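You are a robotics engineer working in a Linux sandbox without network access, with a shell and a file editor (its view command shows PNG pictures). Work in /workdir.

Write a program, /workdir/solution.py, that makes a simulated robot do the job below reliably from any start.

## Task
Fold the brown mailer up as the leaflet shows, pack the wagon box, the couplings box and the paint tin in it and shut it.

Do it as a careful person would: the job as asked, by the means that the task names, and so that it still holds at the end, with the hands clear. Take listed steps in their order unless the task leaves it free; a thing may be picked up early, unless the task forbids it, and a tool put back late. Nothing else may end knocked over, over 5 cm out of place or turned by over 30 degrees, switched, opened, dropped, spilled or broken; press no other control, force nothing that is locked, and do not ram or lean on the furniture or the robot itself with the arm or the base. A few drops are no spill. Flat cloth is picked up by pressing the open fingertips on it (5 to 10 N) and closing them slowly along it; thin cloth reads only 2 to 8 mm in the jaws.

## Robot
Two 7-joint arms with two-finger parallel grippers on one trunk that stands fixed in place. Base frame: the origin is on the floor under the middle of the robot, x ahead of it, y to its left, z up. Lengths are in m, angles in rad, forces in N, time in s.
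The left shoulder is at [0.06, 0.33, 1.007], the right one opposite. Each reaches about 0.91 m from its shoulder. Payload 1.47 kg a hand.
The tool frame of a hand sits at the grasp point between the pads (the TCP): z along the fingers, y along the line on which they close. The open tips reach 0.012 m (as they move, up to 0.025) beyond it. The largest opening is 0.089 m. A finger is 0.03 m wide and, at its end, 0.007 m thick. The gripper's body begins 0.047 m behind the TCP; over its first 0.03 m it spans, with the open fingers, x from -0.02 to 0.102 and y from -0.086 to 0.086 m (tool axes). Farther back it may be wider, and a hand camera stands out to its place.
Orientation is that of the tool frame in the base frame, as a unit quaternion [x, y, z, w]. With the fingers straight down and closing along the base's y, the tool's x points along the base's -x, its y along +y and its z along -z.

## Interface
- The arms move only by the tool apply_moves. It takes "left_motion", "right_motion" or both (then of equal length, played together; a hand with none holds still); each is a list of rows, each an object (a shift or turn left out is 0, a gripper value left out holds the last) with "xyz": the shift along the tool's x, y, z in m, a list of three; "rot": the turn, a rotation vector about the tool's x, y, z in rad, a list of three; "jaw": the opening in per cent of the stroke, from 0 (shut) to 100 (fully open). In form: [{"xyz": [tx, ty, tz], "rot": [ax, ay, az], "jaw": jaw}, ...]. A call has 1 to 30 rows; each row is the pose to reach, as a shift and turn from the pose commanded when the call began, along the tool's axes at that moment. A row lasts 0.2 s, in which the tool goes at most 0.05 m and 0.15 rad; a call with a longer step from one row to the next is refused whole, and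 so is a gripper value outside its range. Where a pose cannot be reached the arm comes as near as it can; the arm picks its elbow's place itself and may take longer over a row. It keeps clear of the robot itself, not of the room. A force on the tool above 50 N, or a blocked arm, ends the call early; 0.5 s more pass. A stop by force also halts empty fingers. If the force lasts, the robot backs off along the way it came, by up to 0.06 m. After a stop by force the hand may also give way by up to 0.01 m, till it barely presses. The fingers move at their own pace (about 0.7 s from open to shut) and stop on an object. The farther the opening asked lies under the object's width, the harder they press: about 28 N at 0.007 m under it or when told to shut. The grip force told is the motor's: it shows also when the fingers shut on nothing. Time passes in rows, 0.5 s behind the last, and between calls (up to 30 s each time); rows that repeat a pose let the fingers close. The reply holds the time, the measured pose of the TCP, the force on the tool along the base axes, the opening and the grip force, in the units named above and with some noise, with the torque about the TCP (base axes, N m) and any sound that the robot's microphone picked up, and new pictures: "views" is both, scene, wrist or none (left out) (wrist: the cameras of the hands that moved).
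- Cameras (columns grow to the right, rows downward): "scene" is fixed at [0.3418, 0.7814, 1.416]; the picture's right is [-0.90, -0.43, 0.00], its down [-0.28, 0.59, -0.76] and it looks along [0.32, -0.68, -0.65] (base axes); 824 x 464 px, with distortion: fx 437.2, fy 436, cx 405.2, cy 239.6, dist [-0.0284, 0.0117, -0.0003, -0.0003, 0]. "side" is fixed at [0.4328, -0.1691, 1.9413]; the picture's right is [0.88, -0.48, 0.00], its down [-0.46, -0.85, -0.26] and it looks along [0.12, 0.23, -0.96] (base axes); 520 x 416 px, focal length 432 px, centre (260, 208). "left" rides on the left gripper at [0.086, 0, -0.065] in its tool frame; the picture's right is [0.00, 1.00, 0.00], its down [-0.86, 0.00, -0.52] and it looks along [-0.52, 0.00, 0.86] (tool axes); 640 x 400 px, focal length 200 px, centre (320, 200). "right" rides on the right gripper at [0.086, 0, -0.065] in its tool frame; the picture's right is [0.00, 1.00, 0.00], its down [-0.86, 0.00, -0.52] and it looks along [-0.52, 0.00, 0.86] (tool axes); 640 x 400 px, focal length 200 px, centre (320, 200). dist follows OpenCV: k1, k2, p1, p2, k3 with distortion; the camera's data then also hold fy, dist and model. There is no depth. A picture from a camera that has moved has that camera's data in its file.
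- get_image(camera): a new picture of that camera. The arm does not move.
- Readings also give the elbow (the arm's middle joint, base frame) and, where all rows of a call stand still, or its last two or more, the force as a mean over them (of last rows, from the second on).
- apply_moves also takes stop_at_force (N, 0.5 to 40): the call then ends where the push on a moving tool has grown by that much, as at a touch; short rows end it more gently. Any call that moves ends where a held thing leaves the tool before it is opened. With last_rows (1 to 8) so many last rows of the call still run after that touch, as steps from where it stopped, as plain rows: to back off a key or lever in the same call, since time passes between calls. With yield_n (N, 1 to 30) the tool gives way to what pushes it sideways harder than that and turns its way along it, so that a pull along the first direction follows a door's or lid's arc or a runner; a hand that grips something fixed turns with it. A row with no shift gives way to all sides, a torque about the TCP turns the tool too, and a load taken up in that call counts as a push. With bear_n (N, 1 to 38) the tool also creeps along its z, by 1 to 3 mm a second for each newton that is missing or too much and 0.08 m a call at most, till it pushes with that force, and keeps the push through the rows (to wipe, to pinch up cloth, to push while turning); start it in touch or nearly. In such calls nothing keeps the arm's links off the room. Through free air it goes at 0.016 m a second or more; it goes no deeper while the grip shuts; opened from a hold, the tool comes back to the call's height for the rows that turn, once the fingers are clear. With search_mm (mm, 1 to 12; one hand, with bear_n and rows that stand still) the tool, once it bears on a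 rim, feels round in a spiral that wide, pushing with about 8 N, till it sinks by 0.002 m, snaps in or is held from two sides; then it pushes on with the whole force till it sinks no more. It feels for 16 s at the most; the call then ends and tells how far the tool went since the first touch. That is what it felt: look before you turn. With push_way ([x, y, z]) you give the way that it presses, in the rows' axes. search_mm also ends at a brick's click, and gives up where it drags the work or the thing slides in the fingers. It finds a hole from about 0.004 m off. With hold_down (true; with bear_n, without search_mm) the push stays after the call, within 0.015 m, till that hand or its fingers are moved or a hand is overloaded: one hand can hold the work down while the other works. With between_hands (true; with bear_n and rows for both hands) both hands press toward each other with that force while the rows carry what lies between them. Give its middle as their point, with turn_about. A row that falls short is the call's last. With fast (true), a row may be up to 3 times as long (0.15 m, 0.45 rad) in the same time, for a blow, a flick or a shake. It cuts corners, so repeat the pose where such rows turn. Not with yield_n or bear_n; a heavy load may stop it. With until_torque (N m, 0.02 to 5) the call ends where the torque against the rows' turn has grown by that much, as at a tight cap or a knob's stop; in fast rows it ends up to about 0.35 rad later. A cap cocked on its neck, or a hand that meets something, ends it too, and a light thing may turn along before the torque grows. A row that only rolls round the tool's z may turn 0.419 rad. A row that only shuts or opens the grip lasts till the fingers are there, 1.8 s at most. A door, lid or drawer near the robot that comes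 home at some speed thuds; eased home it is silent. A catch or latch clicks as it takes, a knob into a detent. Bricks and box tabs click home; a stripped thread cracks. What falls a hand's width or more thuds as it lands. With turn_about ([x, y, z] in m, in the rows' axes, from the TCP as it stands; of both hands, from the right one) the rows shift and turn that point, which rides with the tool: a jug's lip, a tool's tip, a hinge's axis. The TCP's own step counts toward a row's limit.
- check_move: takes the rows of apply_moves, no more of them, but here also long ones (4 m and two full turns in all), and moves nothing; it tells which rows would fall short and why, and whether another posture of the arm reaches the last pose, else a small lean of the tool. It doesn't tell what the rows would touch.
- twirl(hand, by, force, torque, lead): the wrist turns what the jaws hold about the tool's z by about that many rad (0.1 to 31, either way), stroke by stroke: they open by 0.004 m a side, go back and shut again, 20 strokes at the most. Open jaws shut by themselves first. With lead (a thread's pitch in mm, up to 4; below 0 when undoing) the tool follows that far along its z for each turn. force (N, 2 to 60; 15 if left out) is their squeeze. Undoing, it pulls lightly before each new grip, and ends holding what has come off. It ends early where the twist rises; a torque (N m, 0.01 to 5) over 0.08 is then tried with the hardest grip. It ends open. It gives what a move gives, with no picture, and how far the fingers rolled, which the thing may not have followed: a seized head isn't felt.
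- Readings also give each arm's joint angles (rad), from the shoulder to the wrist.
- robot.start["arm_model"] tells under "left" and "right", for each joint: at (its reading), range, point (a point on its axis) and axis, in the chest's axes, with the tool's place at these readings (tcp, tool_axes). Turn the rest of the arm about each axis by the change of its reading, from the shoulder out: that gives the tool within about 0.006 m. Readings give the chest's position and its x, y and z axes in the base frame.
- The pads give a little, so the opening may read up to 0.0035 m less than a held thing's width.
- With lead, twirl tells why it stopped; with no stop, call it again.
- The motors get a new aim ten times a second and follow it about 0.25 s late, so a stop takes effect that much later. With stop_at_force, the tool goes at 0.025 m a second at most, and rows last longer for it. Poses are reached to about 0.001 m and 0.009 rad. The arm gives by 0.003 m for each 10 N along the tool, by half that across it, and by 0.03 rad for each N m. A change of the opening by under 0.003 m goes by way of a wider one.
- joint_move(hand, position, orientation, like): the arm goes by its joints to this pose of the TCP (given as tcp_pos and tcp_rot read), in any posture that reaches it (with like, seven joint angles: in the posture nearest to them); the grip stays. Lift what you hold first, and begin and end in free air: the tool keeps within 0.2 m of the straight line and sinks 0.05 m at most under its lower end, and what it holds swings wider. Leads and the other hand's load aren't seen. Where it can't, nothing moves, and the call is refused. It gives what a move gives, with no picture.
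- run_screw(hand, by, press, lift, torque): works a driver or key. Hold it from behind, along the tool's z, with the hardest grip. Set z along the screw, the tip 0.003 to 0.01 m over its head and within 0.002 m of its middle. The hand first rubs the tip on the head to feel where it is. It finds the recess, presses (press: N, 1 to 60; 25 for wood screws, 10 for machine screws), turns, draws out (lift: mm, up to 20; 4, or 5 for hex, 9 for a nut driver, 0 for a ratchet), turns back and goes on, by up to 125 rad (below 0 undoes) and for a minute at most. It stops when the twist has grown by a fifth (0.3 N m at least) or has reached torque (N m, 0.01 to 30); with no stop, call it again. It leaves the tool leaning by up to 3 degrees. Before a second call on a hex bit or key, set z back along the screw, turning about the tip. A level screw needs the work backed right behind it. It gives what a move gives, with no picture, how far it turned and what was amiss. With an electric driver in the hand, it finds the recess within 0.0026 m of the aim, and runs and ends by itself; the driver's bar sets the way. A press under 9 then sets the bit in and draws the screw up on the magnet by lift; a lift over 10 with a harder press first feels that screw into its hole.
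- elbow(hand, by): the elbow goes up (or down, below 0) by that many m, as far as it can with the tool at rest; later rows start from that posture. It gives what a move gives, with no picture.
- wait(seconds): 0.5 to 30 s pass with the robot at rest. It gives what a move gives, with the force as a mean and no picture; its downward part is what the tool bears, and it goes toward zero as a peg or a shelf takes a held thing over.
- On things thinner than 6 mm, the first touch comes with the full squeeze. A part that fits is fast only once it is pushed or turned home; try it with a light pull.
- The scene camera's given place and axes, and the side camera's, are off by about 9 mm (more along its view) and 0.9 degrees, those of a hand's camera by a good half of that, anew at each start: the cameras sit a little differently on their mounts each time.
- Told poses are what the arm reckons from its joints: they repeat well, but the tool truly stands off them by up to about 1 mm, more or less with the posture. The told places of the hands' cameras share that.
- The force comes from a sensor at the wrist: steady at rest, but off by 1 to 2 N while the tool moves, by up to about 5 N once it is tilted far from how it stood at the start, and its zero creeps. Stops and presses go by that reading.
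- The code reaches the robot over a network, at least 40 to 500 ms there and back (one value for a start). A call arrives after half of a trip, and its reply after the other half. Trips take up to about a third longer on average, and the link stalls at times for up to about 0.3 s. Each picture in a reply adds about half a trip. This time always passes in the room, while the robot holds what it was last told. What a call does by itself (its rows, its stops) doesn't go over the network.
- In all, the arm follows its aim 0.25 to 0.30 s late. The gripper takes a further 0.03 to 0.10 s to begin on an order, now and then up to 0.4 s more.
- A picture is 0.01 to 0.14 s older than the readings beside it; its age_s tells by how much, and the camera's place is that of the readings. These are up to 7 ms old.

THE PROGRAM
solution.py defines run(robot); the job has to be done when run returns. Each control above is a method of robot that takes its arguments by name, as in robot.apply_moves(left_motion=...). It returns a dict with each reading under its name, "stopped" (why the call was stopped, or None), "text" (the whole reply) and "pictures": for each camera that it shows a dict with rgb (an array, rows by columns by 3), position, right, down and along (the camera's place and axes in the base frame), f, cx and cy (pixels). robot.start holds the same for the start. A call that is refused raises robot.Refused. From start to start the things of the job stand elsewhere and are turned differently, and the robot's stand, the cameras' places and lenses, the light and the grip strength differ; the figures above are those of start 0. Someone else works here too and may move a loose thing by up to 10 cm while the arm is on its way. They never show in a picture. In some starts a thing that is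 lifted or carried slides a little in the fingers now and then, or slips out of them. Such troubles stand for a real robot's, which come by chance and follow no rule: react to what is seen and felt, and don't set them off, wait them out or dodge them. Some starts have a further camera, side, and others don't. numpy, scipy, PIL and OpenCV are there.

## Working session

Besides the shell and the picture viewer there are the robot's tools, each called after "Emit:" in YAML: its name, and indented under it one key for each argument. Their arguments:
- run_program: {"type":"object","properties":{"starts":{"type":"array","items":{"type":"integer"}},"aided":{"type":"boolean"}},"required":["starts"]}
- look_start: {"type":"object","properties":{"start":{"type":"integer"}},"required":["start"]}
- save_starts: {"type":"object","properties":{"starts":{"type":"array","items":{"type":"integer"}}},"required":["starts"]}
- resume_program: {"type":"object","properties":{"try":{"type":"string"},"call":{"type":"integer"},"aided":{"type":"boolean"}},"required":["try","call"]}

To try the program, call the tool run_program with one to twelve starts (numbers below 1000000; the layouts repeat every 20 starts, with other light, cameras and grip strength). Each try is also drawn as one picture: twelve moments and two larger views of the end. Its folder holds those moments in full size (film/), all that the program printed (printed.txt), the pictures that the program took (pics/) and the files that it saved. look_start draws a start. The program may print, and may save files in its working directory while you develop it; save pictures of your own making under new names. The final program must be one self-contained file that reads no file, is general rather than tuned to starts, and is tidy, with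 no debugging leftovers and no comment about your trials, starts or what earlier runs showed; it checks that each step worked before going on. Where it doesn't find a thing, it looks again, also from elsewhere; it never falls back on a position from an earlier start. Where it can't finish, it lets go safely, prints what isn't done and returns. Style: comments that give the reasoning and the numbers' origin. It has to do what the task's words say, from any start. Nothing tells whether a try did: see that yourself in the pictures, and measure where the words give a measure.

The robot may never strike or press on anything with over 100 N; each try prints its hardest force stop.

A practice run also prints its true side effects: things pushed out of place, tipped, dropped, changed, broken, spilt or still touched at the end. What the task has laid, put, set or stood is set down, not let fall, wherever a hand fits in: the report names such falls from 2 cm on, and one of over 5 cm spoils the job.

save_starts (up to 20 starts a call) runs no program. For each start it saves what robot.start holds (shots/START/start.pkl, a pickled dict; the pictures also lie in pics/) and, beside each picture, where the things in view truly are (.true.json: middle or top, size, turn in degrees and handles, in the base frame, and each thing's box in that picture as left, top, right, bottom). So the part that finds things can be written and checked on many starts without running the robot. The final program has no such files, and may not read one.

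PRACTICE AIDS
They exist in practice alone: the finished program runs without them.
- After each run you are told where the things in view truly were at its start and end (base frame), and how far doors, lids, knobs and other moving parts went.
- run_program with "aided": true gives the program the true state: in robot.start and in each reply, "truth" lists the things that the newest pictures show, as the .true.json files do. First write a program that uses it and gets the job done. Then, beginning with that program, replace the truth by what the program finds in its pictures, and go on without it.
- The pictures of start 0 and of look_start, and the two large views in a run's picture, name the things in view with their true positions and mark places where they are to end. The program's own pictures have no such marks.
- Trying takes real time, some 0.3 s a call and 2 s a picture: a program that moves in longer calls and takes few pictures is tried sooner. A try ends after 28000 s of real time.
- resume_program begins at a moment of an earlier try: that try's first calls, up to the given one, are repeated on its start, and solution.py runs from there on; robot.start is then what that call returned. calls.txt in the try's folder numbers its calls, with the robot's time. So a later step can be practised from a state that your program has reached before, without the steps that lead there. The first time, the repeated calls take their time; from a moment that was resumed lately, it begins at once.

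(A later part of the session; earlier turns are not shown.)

```bash
cd /workdir && cat src/c_shape.py src/d_sight.py
```

```text
# ---------------------------------------------------------------------------------------------
# The mailer's shape. Its frame stands on the table under the middle of the base, with u to the
# right and v toward the lid. Sizes are those of the flat blank, from crease to crease.

Panel = namedtuple("Panel", "parent hinge axis outline")


def cut_blank():
    def box(u0, u1, v0, v1):
        return [(u0, v0), (u1, v0), (u1, v1), (u0, v1)]

    corner = [(57.4 + 20 * cos(a), 263 + 20 * sin(a)) for a in (0, 30, 60, 90)]
    tuck = [(77.4, 227.1)] + corner
    ear = [(90, 59.5), (139, 59.5), (142.8, 63), (142.8, 100.3), (117, 114.3), (90, 116.2)]
    wing = [(82, 120.5), (100, 126), (112.5, 137.3), (126, 153.3), (134.3, 168), (134.3, 203.2), (82, 221.7)]
    panels = {"base": Panel(None, 0 * U, U, box(-93.2, 93.2, -56.5, 56.5)),
              "front": Panel("base", -56.5 * V, -U, box(-90, 90, -117.8, -56.5)),
              "back": Panel("base", 56.5 * V, U, box(-90, 90, 56.5, 117.5)),
              "lid": Panel("back", 117.5 * V, U, box(-82, 82, 117.5, 227.1)),
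              "tuck": Panel("lid", 227.1 * V, U, tuck + [(-u, v) for u, v in tuck[::-1]])}
    for side, s in SIDE.items():
        for name, parent, hinge, outline in (
                ("front ear", "front", 90, [(u, -v) for u, v in ear]),
                ("back ear", "back", 90, ear),
                ("outer", "base", 93.2, box(93.2, 154.2, -58, 58)),
                ("top", side + " outer", 154.2, box(154.2, 161.3, -54, 54)),
                ("inner", side + " top", 161.3, [(161.3, -54), (221, -51), (221, 51), (161.3, 54)]),
                ("wing", "lid", 82, wing)):
            panels[side + " " + name] = Panel(parent, s * hinge * U, -s * V, [(s * u, v) for u, v in outline])
    return {name: panel._replace(outline=np.array([(u, v, CARD / 2) for u, v in panel.outline]))
            for name, panel in panels.items()}


PANELS = cut_blank()
PLACE = ("x", "y", "yaw")


def flat_state(x, y, z, yaw):
    """A state gives the frame's place and each crease's fold in degrees. The lid's and the tuck's
    are counted from lying back on the table, since that is what the hands need to know."""
    return dict({name: 0.0 for name in PANELS}, x=x, y=y, z=z, yaw=yaw)


def folded(state):
    """For each panel the turn and shift that take it from the flat blank into the base frame."""
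    def turned(axis, degrees):
        return cv2.Rodrigues(axis * np.radians(degrees))[0]

    placed = {None: (turned(W, state["yaw"]), np.array([state["x"], state["y"], state["z"]]))}
    for name, panel in PANELS.items():
        R, t = placed[panel.parent]
        fold = turned(panel.axis, state[name] - (state[panel.parent] if name in ("lid", "tuck") else 0))
        hinge = panel.hinge + CARD / 2 * W
        placed[name] = R @ fold, R @ (hinge - fold @ hinge) + t
    return [placed[name] for name in PANELS]


def outlines(state):
    return [panel.outline @ R.T + t for panel, (R, t) in zip(PANELS.values(), folded(state))]


def rim_samples(spacing=7):
    """Points along all panels' edges, clear of the corners: panel number, place and edge direction."""
    samples = []
    for i, panel in enumerate(PANELS.values()):
        for a, b in zip(panel.outline, np.roll(panel.outline, -1, 0)):
            length = np.linalg.norm(b - a)
            count = int(round(length / spacing))
            samples += [(i, a + (b - a) * (k + 0.5) / count, (b - a) / length) for k in range(count)]
    # The model leaves out the thumb notch and the four tabs.
    plain = [(i, p, way) for i, p, way in samples
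             if not (p[1] < -117 and abs(p[0]) < 13 or abs(p[0]) > 220 and 17 < abs(p[1]) < 43)]
    return [np.array(column) for column in zip(*plain)]


RIM_PANEL, RIM_POINT, RIM_WAY = rim_samples()


def rim(state):
    """The samples in the base frame: places, edge directions and the panels' normals."""
    R, t = (np.array(column)[RIM_PANEL] for column in zip(*folded(state)))
    return np.einsum("nij,nj->ni", R, RIM_POINT) + t, np.einsum("nij,nj->ni", R, RIM_WAY), R[:, :, 2]


# ---------------------------------------------------------------------------------------------
# Seeing. The mailer is found by fitting the outline of its model to where the pictures show card.

CARD_RED = 0.34  # log(red / blue) of the brown card over that of the grey table, in any light


class View:
    """One picture. `mount` corrects the told camera: a shift in mm and a turn in degrees, in its own axes."""

    def __init__(self, name, picture, table_height, mount=np.zeros(6)):
        self.name, self.picture = name, picture
        self.mount(mount)
        rgb = picture["rgb"].astype(np.float32) + 6  # keeps the grain of black parts out of the ratios
        self.size = np.array(rgb.shape[1::-1])
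        red, green = np.log(rgb[..., 0] / rgb[..., 2]), np.log(rgb[..., 0] / rgb[..., 1])
        # White balance on the table: the least red of the large, lit surfaces in the work area.
        area = np.stack(np.meshgrid(np.arange(250, 900, 8), np.arange(-400, 600, 8), table_height), -1).reshape(-1, 3)
        pixels = self.project(area)
        column, row = pixels[self.shows(pixels)].astype(int).T
        lit = rgb[row, column].min(1) > 70
        if lit.sum() < 50:
            row, column = np.nonzero(rgb.min(2) > min(70, np.median(rgb.min(2)) - 1))
        else:
            row, column = row[lit], column[lit]
        grey = np.percentile(red[row, column], 30)
        plain = abs(red[row, column] - grey) < 0.03
        self.red, self.green = red - grey, green - np.median(green[row, column][plain])
        self.light = rgb.mean(2) / np.median(rgb[row, column][plain].mean(1))
        self.card = np.clip(self.red / CARD_RED, 0, 1)
        # Brown has 0.4 of that step between red and green too; red and yellow things have not.
        self.hue = self.green - 0.42 * self.red
        brown = (abs(self.hue) < 0.12) & (self.red < 2.5 * CARD_RED)
        self.votes = cv2.resize(np.clip(4 * self.card * brown - 2.2, -1, 1), None, fx=0.5, fy=0.5, interpolation=cv2.INTER_AREA)

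    def mount(self, correction):
        told = np.stack([self.picture[axis] for axis in ("right", "down", "along")], 1)
        self.position = np.array(self.picture["position"]) * 1000 + told @ correction[:3]
        self.axes = told @ cv2.Rodrigues(np.radians(correction[3:]))[0]

    def project(self, points):
        picture = self.picture
        local = (points - self.position) @ self.axes
        x, y = np.clip(local[:, :2] / np.maximum(local[:, 2:], 1), -3, 3).T
        if "dist" in picture:
            k1, k2, p1, p2, k3 = picture["dist"]
            r = np.minimum(x * x + y * y, 2)
            radial = 1 + k1 * r + k2 * r ** 2 + k3 * r ** 3
            x, y = x * radial + 2 * p1 * x * y + p2 * (r + 2 * x * x), y * radial + p1 * (r + 2 * y * y) + 2 * p2 * x * y
        return np.stack([picture["cx"] - 0.5 + picture["f"] * x, picture["cy"] - 0.5 + picture.get("fy", picture["f"]) * y], 1)

    def on_level(self, pixel, height):
        """Where a pixel's ray meets a level plane; without the lens's distortion, so a first guess only."""
        ray = self.axes @ [*(pixel - [self.picture["cx"], self.picture["cy"]]), self.picture["f"]]
        return self.position + ray * (height - self.position[2]) / min(ray[2], -1)

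    def shows(self, pixels, margin=1):
        return ((pixels >= margin) & (pixels < self.size - margin)).all(-1)

    def cover(self, polygons, scale):
        """A mask of the convex polygons (base frame), at `scale` times the picture's size."""
        mask = np.zeros((self.size[::-1] * scale).round().astype(int), np.uint8)
        pixels = np.int32(((self.project(np.vstack(polygons)) + 0.5) * scale - 0.5) * 16)
        start = 0
        for polygon in polygons:
            cv2.fillConvexPoly(mask, pixels[start:start + len(polygon)], 1, cv2.LINE_8, 4)
            start += len(polygon)
        return mask

    def edges(self, state, reach):
        """Look across the model's outline, `reach` pixels either way, for the step from card to
        table. Gives the samples on the outline, the face of the card that bounds it, the outward
        normals, and the pixels of the steps (NaN where there is none)."""
        points, ways, faces = rim(state)
        pixels = self.project(points)
        along = self.project(points + ways) - pixels
        normal = along[:, ::-1] * [1, -1] / (np.linalg.norm(along, axis=1)[:, None] + 1e-9)
        mask = self.cover(outlines(state), 1)

        def bare(sign):
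            probes = pixels[:, None] + sign * normal[:, None] * np.array([2, 3.5, 5])[:, None]
            column, row = np.clip(probes.round().astype(int), 0, self.size - 1).T
            return self.shows(probes).all(1) & ~mask[row, column].any(0)

        ahead, behind = bare(1), bare(-1)
        # A panel seen edge-on has too little width to show its colour.
        index = np.nonzero((ahead != behind) & (np.linalg.norm(along, axis=1) > 0.15))[0]
        if not len(index):
            return index, np.zeros(0), np.zeros((0, 2)), np.zeros((0, 2))
        normal, pixels = normal[index] * np.where(ahead[index], 1, -1)[:, None], pixels[index]
        face = np.sign(((self.project(points[index] + faces[index]) - pixels) * normal).sum(1))
        steps = np.arange(-reach - 3.5, reach + 3.6, 0.5)
        lines = np.float32(pixels[:, None] + steps[:, None] * normal[:, None])
        profile = cv2.remap(self.card, lines[..., 0], lines[..., 1], cv2.INTER_LINEAR, borderMode=cv2.BORDER_REPLICATE)
        windows = np.lib.stride_tricks.sliding_window_view(profile, 15, 1)
        fall = windows[..., 1:7].mean(2) - windows[..., 8:14].mean(2)
        best = np.argmax(fall - 0.15 * abs(steps[7:-7]) / reach, 1)
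        window = windows[np.arange(len(index)), best]
        inside, outside = window[:, :4].mean(1), window[:, -4:].mean(1)
        share = np.clip((window[:, 3:12] - outside[:, None]) / (inside - outside + 1e-6)[:, None], 0, 1)
        offset = steps[7:-7][best] + 0.5 * share.sum(1) - 2.25
        offset[(inside < 0.7) | (inside - outside < 0.35)] = np.nan
        return index, face, normal, pixels + offset[:, None] * normal


def support(views, state):
    """How well the model covers card and nothing else."""
    polygons = outlines(state)
    return sum(float(view.votes[view.cover(polygons, 0.5) > 0].sum()) for view in views)


def scan(views, state, **spans):
    """The best state on a grid round this one; each span is (half width, step). Where the
    pictures don't tell, as for a flap seen against other card, a small cost keeps it as it is."""
    grid = np.meshgrid(*[np.arange(-half, half + 1e-6, step) for half, step in spans.values()])
    changes = np.stack([axis.ravel() for axis in grid], 1)
    states = [dict(state, **{name: state[name] + by for name, by in zip(spans, change)}) for change in changes]
    return states[np.argmax([support(views, s) - 0.2 * np.linalg.norm(change) for s, change in zip(states, changes)])]


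def fit_mailer(views, guesses, free, span=36, fold=30):
    """Fit the place, within `span` mm, and the `free` creases, within `fold` degrees, from each guess.
    Gives the best state and the share of its outline that the pictures bear out. Card seen against
    card leaves some states alike, so a later guess has to be clearly better than an earlier one."""
    fits = []
    for state in guesses:
        for half, step, turn, creases in ((span, 12, span // 3, (fold, 6)), (12, 4, 6, (12, 3))):
            state = scan(views, state, x=(half, step), y=(half, step), yaw=(turn, 6))
            for name in free:
                state = scan(views, state, **{name: creases})
        state, share = refine(views, state, PLACE + tuple(free))
        fits.append((support(views, state) - 12 * len(fits), state, share))
    DEBUG['fits'] = [round(fit[0]) for fit in fits]
    return max(fits, key=lambda fit: fit[0])[1:]


def refine(views, state, free, mounts=None):
    """Least squares on the outline's distances. With `mounts`, those cameras' corrections are
    fitted as well, in place. Gives the state and the share of the outline that fits."""
    cameras = list(mounts or ())
    guess = np.array([state[name] for name in free] + [value for name in cameras for value in mounts[name]])
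    # Weak pulls toward the guess hold what the pictures don't show; the mounts' are the data sheet's.
    doubt = np.array([30 if name in PLACE else 10 for name in free] + [5, 5, 5, 0.5, 0.5, 0.5] * len(cameras))

    def apply(values):
        for i, name in enumerate(cameras):
            mounts[name] = values[len(free) + 6 * i:][:6]
        for view in views:
            if view.name in cameras:
                view.mount(mounts[view.name])
        return dict(state, **dict(zip(free, values)))

    def misses(values, found):
        points, _, faces = rim(apply(values))
        return np.concatenate([((view.project(points[index] + faces[index] * face[:, None] * CARD / 2) - step) * normal).sum(1)
                               for view, (index, face, normal, step) in zip(views, found)])

    values = guess.copy()
    for reach in (10, 10, 7, 5, 3, 3, 3):
        found = [view.edges(apply(values), reach) for view in views]
        miss = misses(values, found)
        seen = np.isfinite(miss)
        slopes = np.stack([(misses(values + 0.01 * e, found) - miss)[seen] / 0.01 for e in np.eye(len(values))], 1)
        change = np.zeros(len(values))
        for _ in range(6):
            weight = 1 / (1 + ((miss[seen] + slopes @ change) / (reach / 4)) ** 2)
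            change = -np.linalg.solve(slopes.T * weight @ slopes + np.diag(4 / doubt ** 2),
                                      slopes.T * weight @ miss[seen] + 4 * (values - guess) / doubt ** 2)
        values = values + change
    miss = misses(values, found)
    DEBUG.update(miss=miss, found=found)
    return apply(values), float(np.sum(abs(np.nan_to_num(miss, nan=9)) < 1.3) / max(len(miss), 50))


def find_blank(views, height):
    """The flat blank anywhere on the table, by matching its shape to a map seen from above."""
    cell, corner, half = 5, np.array([-150, -750]), 64
    x, y = np.meshgrid(np.arange(300), np.arange(340))
    points = np.stack([x * cell + corner[0], y * cell + corner[1], 0 * x + height + CARD], -1).reshape(-1, 3)
    card, count = np.zeros(len(points)), np.full(len(points), 0.5)
    for view in views:
        pixels = view.project(points)
        seen = view.shows(pixels, 2)
        column, row = (pixels[seen] / 2).astype(int).T
        card[seen] += view.votes[row, column]
        count[seen] += 1
    card = np.float32(card / count).reshape(x.shape)
    best = []
    for yaw in range(0, 360, 5):
        shape = np.zeros((2 * half + 1,) * 2, np.uint8)
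        for outline in outlines(flat_state(0, 0, 0, yaw)):
            cv2.fillConvexPoly(shape, np.int32((outline[:, :2] / cell + half) * 16), 1, cv2.LINE_8, 4)
        border = cv2.dilate(shape, cv2.getStructuringElement(cv2.MORPH_ELLIPSE, (15, 15))) - shape
        _, score, _, at = cv2.minMaxLoc(cv2.matchTemplate(card, np.float32(shape / shape.sum() - border / border.sum()), cv2.TM_CCORR))
        best.append((score, *((np.array(at) + half) * cell + corner), yaw))
    score, x, y, yaw = max(best)
    return flat_state(float(x), float(y), height, float(wrap(yaw))), score


def find_table_edge(views, blank):
    """The x of the table's near edge: where its grey ends, going from the blank toward the robot.
    If that doesn't show, the blank tells how far the table comes at least."""
    nearest = np.vstack(outlines(blank))[:, 0].min() + 25
    x, y = np.meshgrid(np.arange(nearest + 60, 100, -5), np.arange(-200, 550, 10), indexing="ij")
    points = np.stack([x, y, 0 * x + blank["z"]], -1).reshape(-1, 3)
    grey, count = np.zeros((2, len(points)))
    for view in views:
        pixels = view.project(points)
        seen = view.shows(pixels)
        column, row = pixels[seen].round().astype(int).T
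        grey[seen] += (abs(view.red[row, column]) < 0.08) & (view.light[row, column] > 0.6)
        count[seen] += 1.0 - view.cover(outlines(blank), 1)[row, column]
    share = grey.reshape(x.shape).sum(1) / (count.reshape(x.shape).sum(1) + 1)
    drop = share[:-4] - share[4:]
    DEBUG['share'] = share
    return min(nearest, x[np.argmax(drop) + 2, 0]) if drop.max() > 0.15 else nearest


# Sizes in mm, and the colour: its least step from a View's `hue` of brown, and bounds on its `red`.
Thing = namedtuple("Thing", "name size hue red")
WAGON = Thing("wagon box", (92, 42, 30), 0.06, (0.05, 9))
COUPLINGS = Thing("couplings box", (52, 36, 20), -0.06, (-9, 0.15))
TIN = Thing("paint tin", (34, 34, 30), -0.12, (0.55, 9))
FAN = np.array([(cos(a), sin(a)) for a in range(0, 360, 15)])


def corners(thing, x, y, z, yaw):
    """Of the thing's coloured part; the tin has a white rim 4 mm wide."""
    if thing is TIN:
        points = [(*(way * radius), up) for way in FAN for radius, up in ((17, 0), (17, 25), (13, 30))]
    else:
        points = np.array([(a, b, up) for a in (-0.5, 0.5) for b in (-0.5, 0.5) for up in (0, 1)]) * thing.size
    return points @ rot(W, yaw).T + [x, y, z]


def find_thing(view, thing, foot):
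    """Where the thing stands at the height `foot`, and its yaw: the patch of its colour whose extent
    in all directions matches its shape. Labels and glare inside the patch don't matter. None if none does."""
    hue, red, light = (cv2.GaussianBlur(image, (0, 0), 0.7) for image in (view.hue, view.red, view.light))
    grain = 0.02 / light
    mask = np.uint8((hue * np.sign(thing.hue) > abs(thing.hue) + grain) & (red > thing.red[0]) & (red < thing.red[1]))
    mask = cv2.morphologyEx(mask, cv2.MORPH_CLOSE, np.ones((7, 7)))  # across the rim and the lettering
    fits = []
    for contour in cv2.findContours(mask, cv2.RETR_EXTERNAL, cv2.CHAIN_APPROX_NONE)[0]:
        pixels = contour[:, 0]
        guess = view.on_level(pixels.mean(0), foot + thing.size[2] / 2)
        scale = (guess - view.position) @ view.axes[:, 2] / view.picture["f"]
        area = cv2.contourArea(cv2.convexHull(contour))
        if area < 40 or not 0.3 < area * scale ** 2 / (thing.size[0] * thing.size[1]) < 8 or not view.shows(pixels).all():
            continue
        extent = (pixels @ FAN.T).max(0)

        def misses(place):
            miss = extent - (view.project(corners(thing, place[0], place[1], foot, place[2])) @ FAN.T).max(0)
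            return miss - np.clip(np.median(miss), -1.5, 1.5)  # blur moves the patch's border all round

        for yaw in (0, 60, 120):
            fit = least_squares(misses, [guess[0], guess[1], yaw], loss="soft_l1", max_nfev=20)
            fits.append((abs(fit.fun).mean() * scale, *fit.x))
    DEBUG['fits'] = sorted(fits)
    if not fits or min(fits)[0] > 4.5:
        return None
    _, x, y, yaw = min(fits)
    return np.array([x, y, foot]), yaw


DEBUG = {}
```

```bash
cd /workdir && cat src/e_place.py src/f_fold.py
```

```text
# Places on the flat blank where a finger tip has 25 mm of card all round it.
PRESS_POINTS = [np.array([u * side, v, 0.0]) for side in (-1, 1)
                for u, v in ((190, 0), (124, 0), (55, 0), (55, -87), (55, 87), (55, 172), (35, 253))]
MIDDLE = np.array([0, 60, 0])  # of the flat blank
SQUARE = -90  # the mailer's yaw with its front wall toward the robot


def slide_blank(rig, x, y, table_edge):
    """Slide the flat blank toward `x`, `y`, square to the robot, under the tips of both hands, as
    far as they can go in one stroke. Pad grips card only a little better than card grips the
    table, so the blank lags, most in turning, and the hands go farther."""
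    turn = 1.5 * wrap(SQUARE - heading(rig.axes[:, 0]))
    shift = 1.15 * (rig.axes.T @ ([x, y, rig.origin[2]] + rot(W, SQUARE) @ MIDDLE - rig.origin) - MIDDLE)

    def carried(point, share):
        return MIDDLE + rot(W, turn * share) @ (point - MIDDLE) + shift * share

    def reach(hand, point):
        return np.linalg.norm((point - rig.shoulder(hand))[:2])

    def margin(left, right):
        """Room to spare, in mm: the hands apart and not crossed, over the table, and in reach."""
        apart = rig.axes @ (left - right)
        return min(np.linalg.norm(apart) - 190, apart[1] - 100,
                   *[min((rig.origin + rig.axes @ point)[0] - table_edge, reach(hand, point) - 240, 780 - reach(hand, point))
                     for hand, point in zip(HANDS, (left, right))])

    for share in (1, 0.7, 0.5, 0.35, 0.25, 0.15):
        room, points = max(((min(margin(carried(a, share * t), carried(b, share * t)) for t in (0, 0.5, 1)), (a, b))
                            for a in PRESS_POINTS for b in PRESS_POINTS), key=lambda choice: choice[0])
        if room > 0 and abs(turn * share) < 80:
            break
    else:
        raise Trouble("the blank lies out of reach")
    log('slide', share, turn, shift, points, room)
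    touch = {}
    for hand, point in zip(HANDS, points):
        inward = unit((rig.shoulder(hand) - point) * [1, 1, 0])
        lean = np.interp(max(reach(hand, point), reach(hand, carried(point, share))), (600, 800), (0, 32))
        touch[hand] = tip_at(point + (CARD + 15 * sin(lean)) * W, tool(-inward, lean, inward))
    rig.ready(**{hand: shifted(touch[hand], 150 * W) for hand in HANDS})
    rig.go(*[[shifted(touch[hand], z * W) for z in (150, 60, 6)] for hand in HANDS])
    rig.settle(*HANDS)
    rig.go(*[shifted(touch[hand], rig.give(hand, touch[hand].p, -8 * W)) for hand in HANDS], step=6); say(rig, 'on blank')
    ways = [[shifted(rig.aim(hand), carried(point, share * t) - point) for t in (0.25, 0.5, 0.75, 1)]
            for hand, point in zip(HANDS, points)]
    rig.go(*ways, step=25); say(rig, 'slid')
    rig.go(*[[shifted(way[-1], z * W) for z in (10, 150)] for way in ways])


def feel_table(rig):
    """The table's height as the arms reckon it, from a light press of both hands on the blank."""
    touch = {hand: tip_at((SIDE[hand] * 124, 0, CARD), tool(V)) for hand in HANDS}
    rig.ready(**{hand: shifted(touch[hand], 150 * W) for hand in HANDS})
    rig.go(*[[shifted(touch[hand], z * W) for z in (150, 60, 10)] for hand in HANDS])
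    rig.go(*[shifted(touch[hand], -5 * W) for hand in HANDS], step=5); say(rig, 'touch')
    heights = [rig.sensed(hand).p[2] - touch[hand].p[2] for hand in HANDS]; log('heights', heights, rig.origin[2])
    rig.go(*[shifted(touch[hand], 150 * W) for hand in HANDS])
    return rig.origin[2] + np.mean(heights)


def parked(hand, R, w=0.0):
    return tip_at((SIDE[hand] * 260, -20, 220), R, w)


def ready(rig, **cameras):
    """Bring hands to their waiting places beside the mailer, each with its camera on the given side."""
    rig.ready(**{hand: parked(hand, tool(camera)) for hand, camera in cameras.items()})


def leave(rig, hand, by):
    """Draw back along the fingers and go to the waiting place; the jaws stay as they are."""
    pose = rig.aim(hand)
    if hand in rig.pressing:
        rig.pressing.discard(hand)
        pose = shifted(rig.sensed(hand)._replace(w=pose.w), 8 * W)
    rig.go(**{hand: [pose, backed(pose, by), parked(hand, pose.R, pose.w)]})


def on_arc(hinge, out, angle, radius, behind=0.0):
    """A point of a flap that lay along `out` and is folded up by `angle`, or `behind` its mid plane."""
    return (np.asarray(hinge, float) + CARD / 2 * W + radius * (out * cos(angle) + W * sin(angle))
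            + behind * (out * sin(angle) - W * cos(angle)))


def front_wall(rig):
    hinge = np.array([52, -56.5, 0])

    def pad(point, lean, w=42):
        return tip_at(point, tool(-U, lean, -V), w, -V)

    holder = tip_at((34, 18, CARD), tool(U, 30, -U))
    holder = shifted(holder, 15 * sin(30) * W)
    ready(rig, left=U, right=-U)
    rig.go([backed(holder, 150), backed(holder, 25)], [pad(hinge - 69 * V + 120 * W + 150 * U, 7), pad(hinge - 69 * V + 8 * W, 7)])
    rig.press("left", holder, -27 * W - 5 * V); say(rig, 'held')
    held = rig.aim("left")
    braced = shifted(held, rig.give("left", holder.p, -5 * V))

    def pushing(angle, lean, along, across):
        edge = on_arc(hinge, -V, angle, 61, CARD / 2)
        force = along * (V * cos(angle) - W * sin(angle)) + across * (V * sin(angle) + W * cos(angle))
        return pad(edge + rig.give("right", edge, force), lean)

    zero, push = rig.force("right"), 14.0
    rig.go([held] * 3 + [braced], [pad(hinge - 68 * V, 7), pad(hinge - 64 * V - 0.5 * W, 7), pushing(0, 7, 4, -4), pushing(0, 7, push, -6)], step=3)
    say(rig, 'pushed')
    for part in (((3, 7, 1),), ((7, 9, 2.5), (12, 13, 3.7)), ((18, 17, 3.7), (25, 22, 3.7))):
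        push += np.clip(14 + (rig.force("right") - zero) @ V, -3, 5)
        rig.go(right=[pushing(angle, lean, push, across) for angle, lean, across in part], step=7); say(rig, (part[-1][0], round(push)))
    rig.go(held, [pad(on_arc(hinge, -V, 20, 72), 30), pad(hinge - 72 * V + 3.5 * W, 40)]); say(rig, 'off')
    rig.go(right=[pad(hinge - 56 * V + 3.5 * W, 40)] + [pad(on_arc(hinge, -V, a, r, 1.5), 40) for a, r in ((15, 53), (30, 50), (45, 48))], step=8); say(rig, 'in')
    way = [pad(on_arc(hinge, -V, a, 48, 1.5), 38, w) for a, w in ((60, 42), (75, 42), (90, 35), (105, 28), (120, 20), (137, 14))]
    rig.go(right=way + way[-1:] * 2, step=12); say(rig, 'over')
    rig.go(right=[pad(on_arc(hinge, -V, a, 52, 1.5), 35, 14) for a in (120, 105, 90, 70)] + [pad((52, -110, 110), 30, 14)], step=20)
    leave(rig, "right", 30)
    leave(rig, "left", 150); say(rig, 'front')


def back_wall(rig):
    hinge = np.array([38, 56.5, 0])

    def pad(point, lean, w=OPEN):
        return tip_at(point, tool(U, lean, V), w, V)

    holder = tip_at((128, 8, CARD), tool(V, 48, U))
    ready(rig, left=U, right=V)
    rig.go([pad(hinge + 234 * V + 60 * W, 3.5), pad(hinge + 234 * V + 8 * W, 3.5)], [backed(holder, 80), backed(holder, 25)])
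    rig.press("right", holder, -22 * W + 2 * V); say(rig, 'held')
    rig.go(left=[pad(hinge + v * V + z * W, 3.5) for v, z in ((233, 0), (228, -0.5), (224, -2), (220, -3))], step=3)
    say(rig, 'pushed')
    rig.go(left=[pad(on_arc(hinge, V, a, r, 1.5), lean) for a, r, lean in ((1, 220, 4), (3, 220, 6), (8, 220, 9), (14, 219, 12), (21, 216, 15), (28, 212, 15))], step=15); say(rig, 28)
    rig.go(left=[pad(on_arc(hinge, V, a, r, 1.5), lean) for a, r, lean in ((21, 217, 15), (12, 222, 9), (8, 234, 6), (1, 233, 6))]); say(rig, 'off')
    for part in (((1, 218, 15), (8, 215, 17), (15, 213, 20), (25, 210, 22)), ((40, 206, 25), (55, 205, 25), (72, 205, 25), (90, 205, 25))):
        rig.go(left=[pad(on_arc(hinge, V, a, r, 0.5), lean) for a, r, lean in part], step=15 if part[0][0] < 5 else 30); say(rig, part[-1][0])
    way = [pad(on_arc(hinge, V, a, 200, 1.5), lean) for a, lean in ((105, 20), (120, 15), (134, 10), (148, 5))]
    rig.go(left=way + way[-1:] * 10, step=30); say(rig, 'over')
    way = [pad(on_arc(hinge, V, a, 200, 1.5), 5) for a in (125, 105, 88)] + [tip_at(on_arc(hinge, V, 78, 197), tool(U), OPEN)]
    rig.go(left=way + [backed(way[-1], 45), tip_at((-200, 50, 260), tool(U), OPEN)])
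    leave(rig, "right", 100); say(rig, 'back')


def drag(rig, state, x, y):
    """Take the mailer by its raised tuck and draw it to `x`, `y`, square to the robot."""
    R, t = folded(dict(state, x=0, y=0, z=0, yaw=0))[list(PANELS).index("tuck")]
    tips = R @ [-10, 252, CARD / 2] + t
    # In line with the tuck, as far as the wrist, 170 mm up the hand, stays in reach.
    spare = 620 - np.hypot(*(tips - rig.shoulder("left"))[:2])
    grip = tip_at(tips, tool(-U, min(90 - state["tuck"], np.degrees(np.arcsin(np.clip(spare / 170, -0.1, 1)))), V), 60)
    shift = rig.axes.T @ ([x, y, state["z"]] - rig.origin)
    turn = wrap(SQUARE - state["yaw"])
    ready(rig, left=-U, right=V)
    rig.go(left=[shifted(backed(grip, 50), -120 * U), backed(grip, 50), grip])
    rig.go(left=[grip._replace(w=0)] * 2); say(rig, 'drag grip'); log(rig.sensed('left').w)
    # The right hand keeps its distance.
    rig.go(*[[Pose(rot(W, turn * t) @ pose.p + shift * t, rot(W, turn * t) @ pose.R, pose.w) for t in (0.25, 0.5, 0.75, 1)]
             for pose in (rig.aim("left"), rig.aim("right"))], step=25)
    rig.origin, rig.axes = rig.origin + rig.axes @ shift, rot(W, SQUARE)
    rig.go(left=[rig.aim("left")._replace(w=60)] * 2); say(rig, 'dragged')
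    leave(rig, "left", 50)


def hold_base(rig, hand, u=30, lean=15):
    """Hold the base down from the hand's own side."""
    out = SIDE[hand] * U
    holder = tip_at(u * out + (CARD + 15 * sin(lean)) * W, tool(out, lean, out))
    rig.go(**{hand: [backed(holder, 150), backed(holder, 25)]})
    rig.press(hand, holder, -20 * W)


def ear(rig, hand, end, wall):
    """`end` is -1 for the front ear and 1 for the back one; its wall stands at the angle `wall`."""
    side = SIDE[hand]
    toward = unit([side, -0.27 if end < 0 else 0, 0])
    R = tool(side * np.cross(W, toward), 50, toward)
    straight = tool(V, 50, side * U)

    def tip(u, v, z=25, R=R):
        return tip_at((side * u, end * v, z), R)

    behind = on_arc(56.5 * V, V, wall, 58)[1] + 21  # half a finger and 6 mm behind the ear's top
    rig.go(**{hand: [tip(190, behind, 85, straight), tip(150, behind, 50, straight)] + [tip(124, behind, 28, straight)] * 2})
    rig.go(**{hand: [tip(122, 80, R=straight), tip(125, 58, R=straight), tip(115, 40), tip(95, 20), tip(75, 17)] + [tip(60, 29)] * 8}, step=14)
    say(rig, 'ear')
    rig.go(**{hand: [tip(75, 19), tip(100, 19, 30), tip(125, 25, 45), tip(190, 40, 95)]}, step=25); say(rig, 'off')


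def ear_grip(angle, w):
    """The right hand on the right back ear, the back wall standing at `angle`."""
    turn = rot(U, angle - 90)
    return tip_at([90, 56.5, CARD / 2] + turn @ [0, -29, 33], turn @ tool(-V, 25, -V), w)


def lid_back(rig, state):
    angle = state["back"]
    ready(rig, left=-U, right=-V)
    start = ear_grip(angle, 44)
    rig.go(right=[shifted(backed(start, 70), 60 * U - 20 * V), backed(start, 50), start]); say(rig, 'at ear')
    rig.go(right=[start._replace(w=0)] * 2); say(rig, 'grip'); log(rig.sensed('right').w)
    rig.pressing.add("right")
    pull = [ear_grip(a, 0) for a in np.linspace(angle, 90, 5)]
    rig.go(right=pull + [shifted(pull[-1], rig.give("right", pull[-1].p, -8 * W))], step=6); say(rig, 'pulled')

    def tuck(lid, direction, w):
        crease = on_arc([-20, 56.5, 61], V, lid, 109.6)
        return tip_at(crease + 22 * (V * cos(direction) + W * sin(direction)), tool(-U, 90 - direction, V), w)

    start = tuck(state["lid"] + 86 - angle, state["tuck"] + 86 - angle, 60)
    rig.go(left=[shifted(backed(start, 50), -120 * U), backed(start, 50), start]); say(rig, 'before')
    rig.go(left=[start._replace(w=0)] * 2)
    rig.go(left=[tuck(*p, 0) for p in ((80, 88), (65, 80), (50, 80), (35, 80), (35, 80))], step=20); say(rig, 'lid back')
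    rig.go(left=[tuck(*p, 0) for p in ((50, 80), (63, 80))] + [tuck(63, 80, 60)] * 2, step=20); say(rig, 'off')
    leave(rig, "left", 50)
    rig.go(right=pull[:0:-1], step=6)
    rig.pressing.discard("right")
    rig.go(right=[pull[1]._replace(w=44)] * 2)
    leave(rig, "right", 70); say(rig, 'released')


def on_ears(rig, hand, w, z):
    out = SIDE[hand] * U
    return tip_at(96 * out + 3 * V + z * W, tool(out), w)


def side_axes(hand, lean, tilt=0):
    return rot(np.cross(W, SIDE[hand] * U), lean) @ tool(V if hand == "left" else -V, tilt, -V)


def side_pad(hand, u, z, lean, w=OPEN, tilt=0):
    out = SIDE[hand] * U
    return tip_at(u * out + z * W - tilt / 5 * V, side_axes(hand, lean, tilt), w, out)


def curl_side(rig, hand):
    def way(*points):
        return {hand: [side_pad(hand, *p) for p in points]}

    rig.go(**way((231, 40, 3.5), (231, 8, 3.5)))
    rig.go(**way((230, 0, 3.5), (224, -0.5, 3.5), (219, -2, 3.5), (213, -3, 3.5)), step=3); say(rig, 'pushed')
    rig.go(**way((213, 0, 4), (213, 6, 8), (212, 14, 15), (210, 22, 22), (207, 30, 30), (203, 38, 35), (198, 46, 38), (191, 55, 40)), step=10)
    rig.go(**way((178, 72, 40), (162, 87, 40), (140, 100, 40), (118, 107, 40)), step=15); say(rig, 'curl')
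    rig.go(**way((160, 95, 40), (200, 70, 40), (240, 55, 40))); say(rig, 'off')


def side_wall(rig, hand, rolled):
    out, holder, first = SIDE[hand] * U, OTHER[hand], hand == "right"

    def pad(u, z, lean, w, tilt=0):
        return side_pad(hand, u, z, lean, w, tilt / 3 if first else tilt)

    def upper(angle, radius, lean, w):
        return tip_at(on_arc(93.2 * out, out, angle, radius), side_axes(hand, lean), w, -out)

    def go(*way, **options):
        rig.go(**{hand: way}, **options)

    if first:
        rig.unpress(holder, [tip_at(-50 * out + 85 * W, tool(-out, 15, -out)), on_ears(rig, holder, OPEN, 90), on_ears(rig, holder, OPEN, 72)])
        rig.settle(holder)
        rig.pressing.add(holder)
        rig.go(**{holder: on_ears(rig, holder, OPEN, 60)}, step=4); say(rig, 'on ears')
    if rolled:
        go(pad(185, 75, 50, 85), pad(185, 75, 50, 85), pad(160, 50, 50, 85))
        go(pad(125, 22, 50, 85), pad(108, 25, 50, 80), step=18); say(rig, 'again')
    else:
        go(upper(28, 170, 40, 0), upper(11, 146, 40, 0))
        go(*[upper(*p) for p in ((11, 123, 40, 0), (18, 121, 42, 0), (30, 118, 45, 0), (45, 112, 48, 0), (60, 104, 50, 0), (75, 98, 50, 20))], step=18); say(rig, 'raise')
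    if first:
        for w, z in ((80, 56.5), (70, 53), (60, 50)):
            rig.go(**{holder: on_ears(rig, holder, w, z)}); say(rig, 'upright')
    go(*([] if rolled else [upper(90, 95, 50, 40), upper(102, 94, 50, 55)]), pad(96, 42, 50, 60, 10), step=14); say(rig, 'up')
    go(*[pad(*p) for p in ((95.5, 37, 35, 58, 18), (95.5, 34, 22, 54, 18), (95.5, 28, 10, 48, 18))], step=5); say(rig, 'mid')
    go(*[pad(*p) for p in ((95.5, 22, 3, 42, 17), (95.5, 16, 0, 36, 15), (95.5, 13, 0, 28, 15), (95.5, 12, 0, 20, 15), (95.5, 12, 0, 14, 15))], step=5); say(rig, 'low')
    shut = pad(95, 14, 0, 10, 15)._replace(w=0)
    go(*[shut] * 4); say(rig, 'pinch'); log(rig.sensed(hand).w, rig.reading[hand + '_grasp_force'])
    light = shut._replace(w=7.5)
    go(light, light); log('eased', rig.sensed(hand).w, rig.reading[hand + '_grasp_force'])
    go(*[shifted(light, rig.give(hand, light.p, -14 * W) - 3 * W)] * 2, step=3); say(rig, 'stroked')
    if first:
        leave(rig, holder, 60); say(rig, 'unheld')
    go(*[shut._replace(w=30)] * 3); say(rig, 'open')
    top = tip_at(88 * out - 5 * V + 69 * W, side_axes(hand, 0, 15))
    go(*[backed(shut._replace(w=30), 70)] * 2, *[backed(top, 14)] * 2)
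    rig.press(hand, top, -24 * W); say(rig, 'seat')
    leave(rig, hand, 40); say(rig, 'away')
    if not first:
        leave(rig, holder, 100)
```

```bash
cd /workdir && cat src/g_pack.py src/h_shut.py
```

```text
BOARD = 6.0  # thickness of the board that the goods stand on
# Where each thing goes in the tray, and the side of the hand's camera there. The jaws close across
# that side, so the fingers find 20 mm or more beside each thing.
PACKING = {WAGON: ((-22, -16), -U), COUPLINGS: ((-22, 29), -V), TIN: ((50, 4), -U)}


def grip_height(thing):
    """Of the tips over the thing's foot: 13 mm down a box's sides, and below the middle of the
    tin, so that it is held even if it lies on its side."""
    return 11 if thing is TIN else thing.size[2] - 13


def grip_on(rig, thing, place, yaw, others):
    """The right hand's pose round a thing at `place` and `yaw` (base frame), and its lean."""
    out = unit((place - SHOULDER["right"]) * [1, 1, 0])
    if thing is TIN:  # any way round: keep the fingers off the nearest other thing
        camera = min((other - place for other in others), key=np.linalg.norm) * [1, 1, 0] if others else out
        camera = camera if np.linalg.norm(camera) < 90 else out
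    else:
        camera = rot(W, yaw + (90 if thing is COUPLINGS else 0)) @ U
    camera = rig.axes.T @ unit(camera) * (1 if camera @ out >= 0 else -1)
    # Upright, the hand reaches 700 mm from the shoulder.
    lean = np.interp(np.linalg.norm((place - SHOULDER["right"])[:2]), (680, 780), (0, 22))
    tips = rig.axes.T @ (place - rig.origin) + grip_height(thing) * W
    return tip_at(tips, tool(camera, lean, -camera), thing.size[0 if thing is COUPLINGS else 1]), lean


def is_in_tray(point):
    return (abs(point[:2]) < (85, 56)).all()


def holds(rig):
    """The goods are 20 mm or more across, whichever way they lie."""
    return rig.aim("right").w == 0 and rig.sensed("right").w > 15


def set_down(rig, pose):
    """Lower the load toward `pose` until it touches. False if it meets something on the way."""
    if not rig.move(right=shifted(pose, 14 * W), stop_at_force=6, carrying=True):
        return False
    rig.move(right=shifted(pose, -10 * W), stop_at_force=3, step=4, carrying=True); say(rig, 'down'); log(rig.sensed('right').p - pose.p)
    return True


def pack(rig, thing, pick, lean):
    """Carry a thing from the pose `pick` to its place in the tray and set it down."""
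    spot, camera = PACKING[thing]
    wide = pick._replace(w=min(pick.w + (14 if is_in_tray(pick.p) else 28), OPEN))
    rig.go(right=[shifted(wide, z * W) for z in (110, 70)])
    rig.move(right=wide, stop_at_force=8, carrying=True); say(rig, 'at')
    shut = rig.aim("right")._replace(w=0)
    rig.go(right=[shut] * 2); say(rig, 'grip'); log(rig.sensed('right').w, rig.force('right'))
    if not holds(rig):
        raise Trouble("the %s is not in the jaws" % thing.name)
    place = tip_at((*spot, CARD + grip_height(thing)), tool(camera, lean, -camera), pick.w)._replace(w=0)
    lifted, over = shifted(shut, 85 * W), shifted(place, 85 * W)
    # The wrist rolls the way that keeps its camera from passing the shoulder, where its joint ends.
    out = heading(pick.p - rig.shoulder("right"))
    first, last = (wrap(heading(pose.R[:, 0]) - out) for pose in (lifted, over))
    half = Pose(over.p * [0, 0, 1] + [170, -16, 0], rot(W, (last - first) / 2) @ lifted.R, 0)
    placed = rig.move(right=[lifted, half, over], carrying=True) and set_down(rig, place)
    if not placed and holds(rig):  # something is in the way: back to where it stood
        rig.move(right=[shifted(rig.aim("right"), max(over.p[2] - rig.aim("right").p[2], 0) * W), half, lifted], carrying=True)
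        set_down(rig, shut)
    let_go = rig.aim("right")._replace(w=max(rig.sensed("right").w, pick.w) + 8)
    rig.go(right=[let_go] * 2 + [shifted(let_go, 100 * W), shifted(let_go, 130 * W + 60 * U)]); say(rig, 'packed')
    if not placed:
        raise Trouble(rig.problem)


def lid_axes(lid):
    """Along the lid from its hinge, and out of its outer face; `lid` is 0 lying back and 180 shut."""
    return V * cos(lid) + W * sin(lid), V * sin(lid) - W * cos(lid)


def on_lid(lid, u, s, inside=0.0, back=5.0):
    """The back wall leans out as far as its ears let it, which sets the hinge 5 mm back."""
    along, outer = lid_axes(lid)
    return np.array([u, 56.5 + back, 62.3]) + s * along - inside * outer


def tuck_grip(hand, lid, tuck, w):
    u, lean = (30, 30) if hand == "right" else (-10, 0)
    return tip_at(on_lid(lid, u, 109.6) + 22 * lid_axes(tuck)[0], rot(U, tuck - 90) @ tool(-U, lean, U), w)


def crease_wing(rig, hand, lid, tuck):
    """The other hand takes the lid by the tuck, and keeps it."""
    holder, side = OTHER[hand], SIDE[hand]

    def tip(u, inside):
        return tip_at(on_lid(lid, side * u, 60, inside), tool(-V, 50, side * U))

    start = tuck_grip(holder, lid, tuck, 60)
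    rig.go(**{holder: [shifted(backed(start, 50), -120 * side * U), backed(start, 50), start]})
    rig.go(**{holder: [start._replace(w=0)] * 2}); say(rig, 'tuck')
    rig.go(**{hand: [shifted(tip(200, 0), 50 * W), tip(165, -36), tip(120, -34)]})
    rig.go(**{hand: [tip(*p) for p in ((120, -15), (120, 10), (110, 32), (92, 46), (71, 46), (71, 46))]}, step=12); say(rig, 'wing')
    rig.go(**{hand: [tip(100, 50), tip(150, 50)]}, step=25); say(rig, 'off')
    leave(rig, hand, 30)


def on_wall(w):
    return tip_at((89.8, -20, 47), tool(-V, 40, -V), w)


def over_tuck(lid, tuck, radius, off=0.0):
    """The shut left fingers, upright, on the tuck's outer face."""
    along, outer = lid_axes(lid + tuck)
    return tip_at(on_lid(lid, 0, 109.6) + radius * along + (CARD / 2 + 4.5 * abs(outer[1]) + off) * outer, tool(-U))


def crease_flaps(rig, lid, tuck):
    ready(rig, left=-U, right=-U)
    rig.go(left=parked("left", tool(-V)))
    crease_wing(rig, "left", lid, tuck)
    rig.go(right=[rig.aim("right")._replace(w=60)] * 2)
    leave(rig, "right", 50); say(rig, 'released')
    ready(rig, left=-U, right=-V)
    crease_wing(rig, "right", lid, tuck)
    rig.go(right=[shifted(backed(on_wall(38), 70), 60 * U), backed(on_wall(38), 50), on_wall(38)]); say(rig, 'at wall')
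    rig.go(right=[on_wall(0)] * 2); say(rig, 'wall'); log(rig.sensed('right').w)
    rig.pressing.add("right")
    rig.go(right=shifted(on_wall(0), rig.give("right", on_wall(0).p, -6 * W)), step=3)
    behind = over_tuck(lid, tuck - lid, 36, 26)
    rig.go(left=[rig.aim("left")._replace(w=44)] * 2 + [backed(rig.aim("left")._replace(w=44), 55)] + [shifted(behind, 45 * W)] * 2 + [behind]); say(rig, 'behind')
    rig.go(left=[over_tuck(*p) for p in ((70, 20, 34), (90, 25, 34), (110, 28, 36))], step=20); say(rig, 'pushed')
    rig.go(left=[over_tuck(111, *p) for p in ((45, 41), (65, 42), (85, 42), (102, 41), (102, 41))], step=10); say(rig, 'tuck bent')
    rig.go(left=[over_tuck(111, 75, 50), shifted(over_tuck(111, 60, 62), 40 * W)], step=20); say(rig, 'eased')
    leave(rig, "left", 30)
    rig.go(right=on_wall(0), step=3)
    rig.pressing.discard("right")
    rig.go(right=[on_wall(36)] * 2)
    leave(rig, "right", 50); say(rig, 'creased')


def on_wing(hand, lid, s, reach, wing, depth):
    """One finger's corner on the lid, `s` from the hinge and `reach` from the middle; the
    other's beside the wing, `wing` from the middle and `depth` inside the lid."""
    side = SIDE[hand]
    along, outer = lid_axes(lid)
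    z = -unit([side * np.interp(lid, (145, 166), (0.85, 0.4)), np.interp(lid, (75, 100, 140), (0.52, 0.28, 0)), 1])
    span = side * (wing - reach) * U - (depth + CARD / 2) * outer
    span -= along * (span @ z) / (along @ z)
    y = -side * unit(span)
    x = np.cross(y, z)
    x, y = x * -np.sign(x @ along), y * -np.sign(x @ along)
    corner = on_lid(lid, side * reach, s, -CARD / 2)
    return tip_at(corner + 15 * x, np.stack([x, y, z], 1), min(np.linalg.norm(span), OPEN), -span)


def on_tuck(lid, tuck, radius, s):
    """The left hand with one finger on the lid and the other on the tuck."""
    back = on_lid(lid, -15, s, -CARD / 2, 0)
    along, outer = lid_axes(lid + tuck)
    span = back - (on_lid(lid, -15, 109.6, back=0) + radius * along + CARD / 2 * outer)
    return tip_at(back, tool(-U, np.degrees(np.arctan2(span[2], span[1])), -V), np.linalg.norm(span), V)


def wings_in(rig, lid):
    def both(*ways):
        return [[on_wing(hand, *p) for p in ways] for hand in HANDS]

    ready(rig, left=V, right=V)
    wide = [on_wing(hand, lid - 8, 102, 62, 122, 42) for hand in HANDS]
    rig.go(*[[shifted(pose, SIDE[hand] * 70 * U + 60 * W), backed(pose, 30), pose] for hand, pose in zip(HANDS, wide)]); say(rig, 'wide')
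    rig.go(*both((lid - 3, 102, 60, 114, 38), (lid - 3, 101, 54, 98, 36), (lid - 2, 99, 50, 85, 32), (lid, 96, 48, 76, 28)), step=8); say(rig, 'wings')
    for part in (((96, 92), (108, 87)), ((118, 84), (130, 82), (142, 82))):
        rig.go(*both(*[(*p, 48, 76, 27) for p in part]), step=4); say(rig, part[-1][0])
    rig.go(*both((146, 82, 49, 92, 28), (152, 84, 50, 112, 28), (160, 88, 52, 120, 28), (167, 90, 52, 120, 26), (167, 90, 52, 120, 26)), step=6); say(rig, 'pressed')
    rig.go(*both(*[(angle, 88, 52, 120, 28) for angle in (150, 130, 115)]), step=10); say(rig, 'eased')
    rig.go(*[[backed(rig.aim(hand), 50), parked(hand, rig.aim(hand).R, 78)] for hand in HANDS]); say(rig, 'left')


def backstop():
    toward = unit([1, 0.17, 0])
    return tip_at((-20, 70.5, 44), tool(np.cross(W, toward), 55, toward))


def tuck_in(rig):
    ready(rig, left=-U, right=V)
    start, stop = on_tuck(122, 40, 48, 75), backstop()
    rig.go([shifted(start, -100 * U + 50 * W), backed(start, 40), start], [shifted(stop, 160 * U + 30 * V + 60 * W), shifted(stop, 20 * V + 10 * W), shifted(stop, 10 * V)]); say(rig, 'before')
    rig.go(on_tuck(140, 40, 48, 75), stop, step=8); say(rig, 'on lid')
    for part in (((55, 47, 73), (78, 44, 68)), ((98, 40, 64), (120, 37, 62), (120, 37, 62))):
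        rig.go(left=[on_tuck(140, *p) for p in part], step=6); say(rig, part[-1][0])
    rig.go(left=on_tuck(149, 120, 36, 62), step=4); say(rig, 'edge')
    rig.go(left=[on_tuck(158, 114, 33, 62), on_tuck(166, 104, 25, 62)], step=4); say(rig, 'in')
    rig.go(left=[tip_at(on_lid(lid, -15, 62, -CARD / 2, 0), tool(-U, lean, -V), 72, V) for lid, lean in ((167, 2), (177, 2))], step=4); say(rig, 'down')
    top = tip_at(on_lid(180, -10, 92, -CARD / 2, 0), tool(-U))
    rig.go(left=[shifted(rig.aim("left"), 30 * W)] * 2); say(rig, 'lifted')
    rig.go(right=[shifted(stop, 20 * V + 30 * W), shifted(stop, 130 * U + 20 * V + 70 * W)])
    rig.go(left=[backed(top, 35)] * 3 + [backed(top, 15)])
    rig.go(left=[top, shifted(top, rig.give("left", top.p, -8 * W))], step=4); say(rig, 'pressed')
    leave(rig, "left", 60)
    leave(rig, "right", 30); say(rig, 'shut')
```

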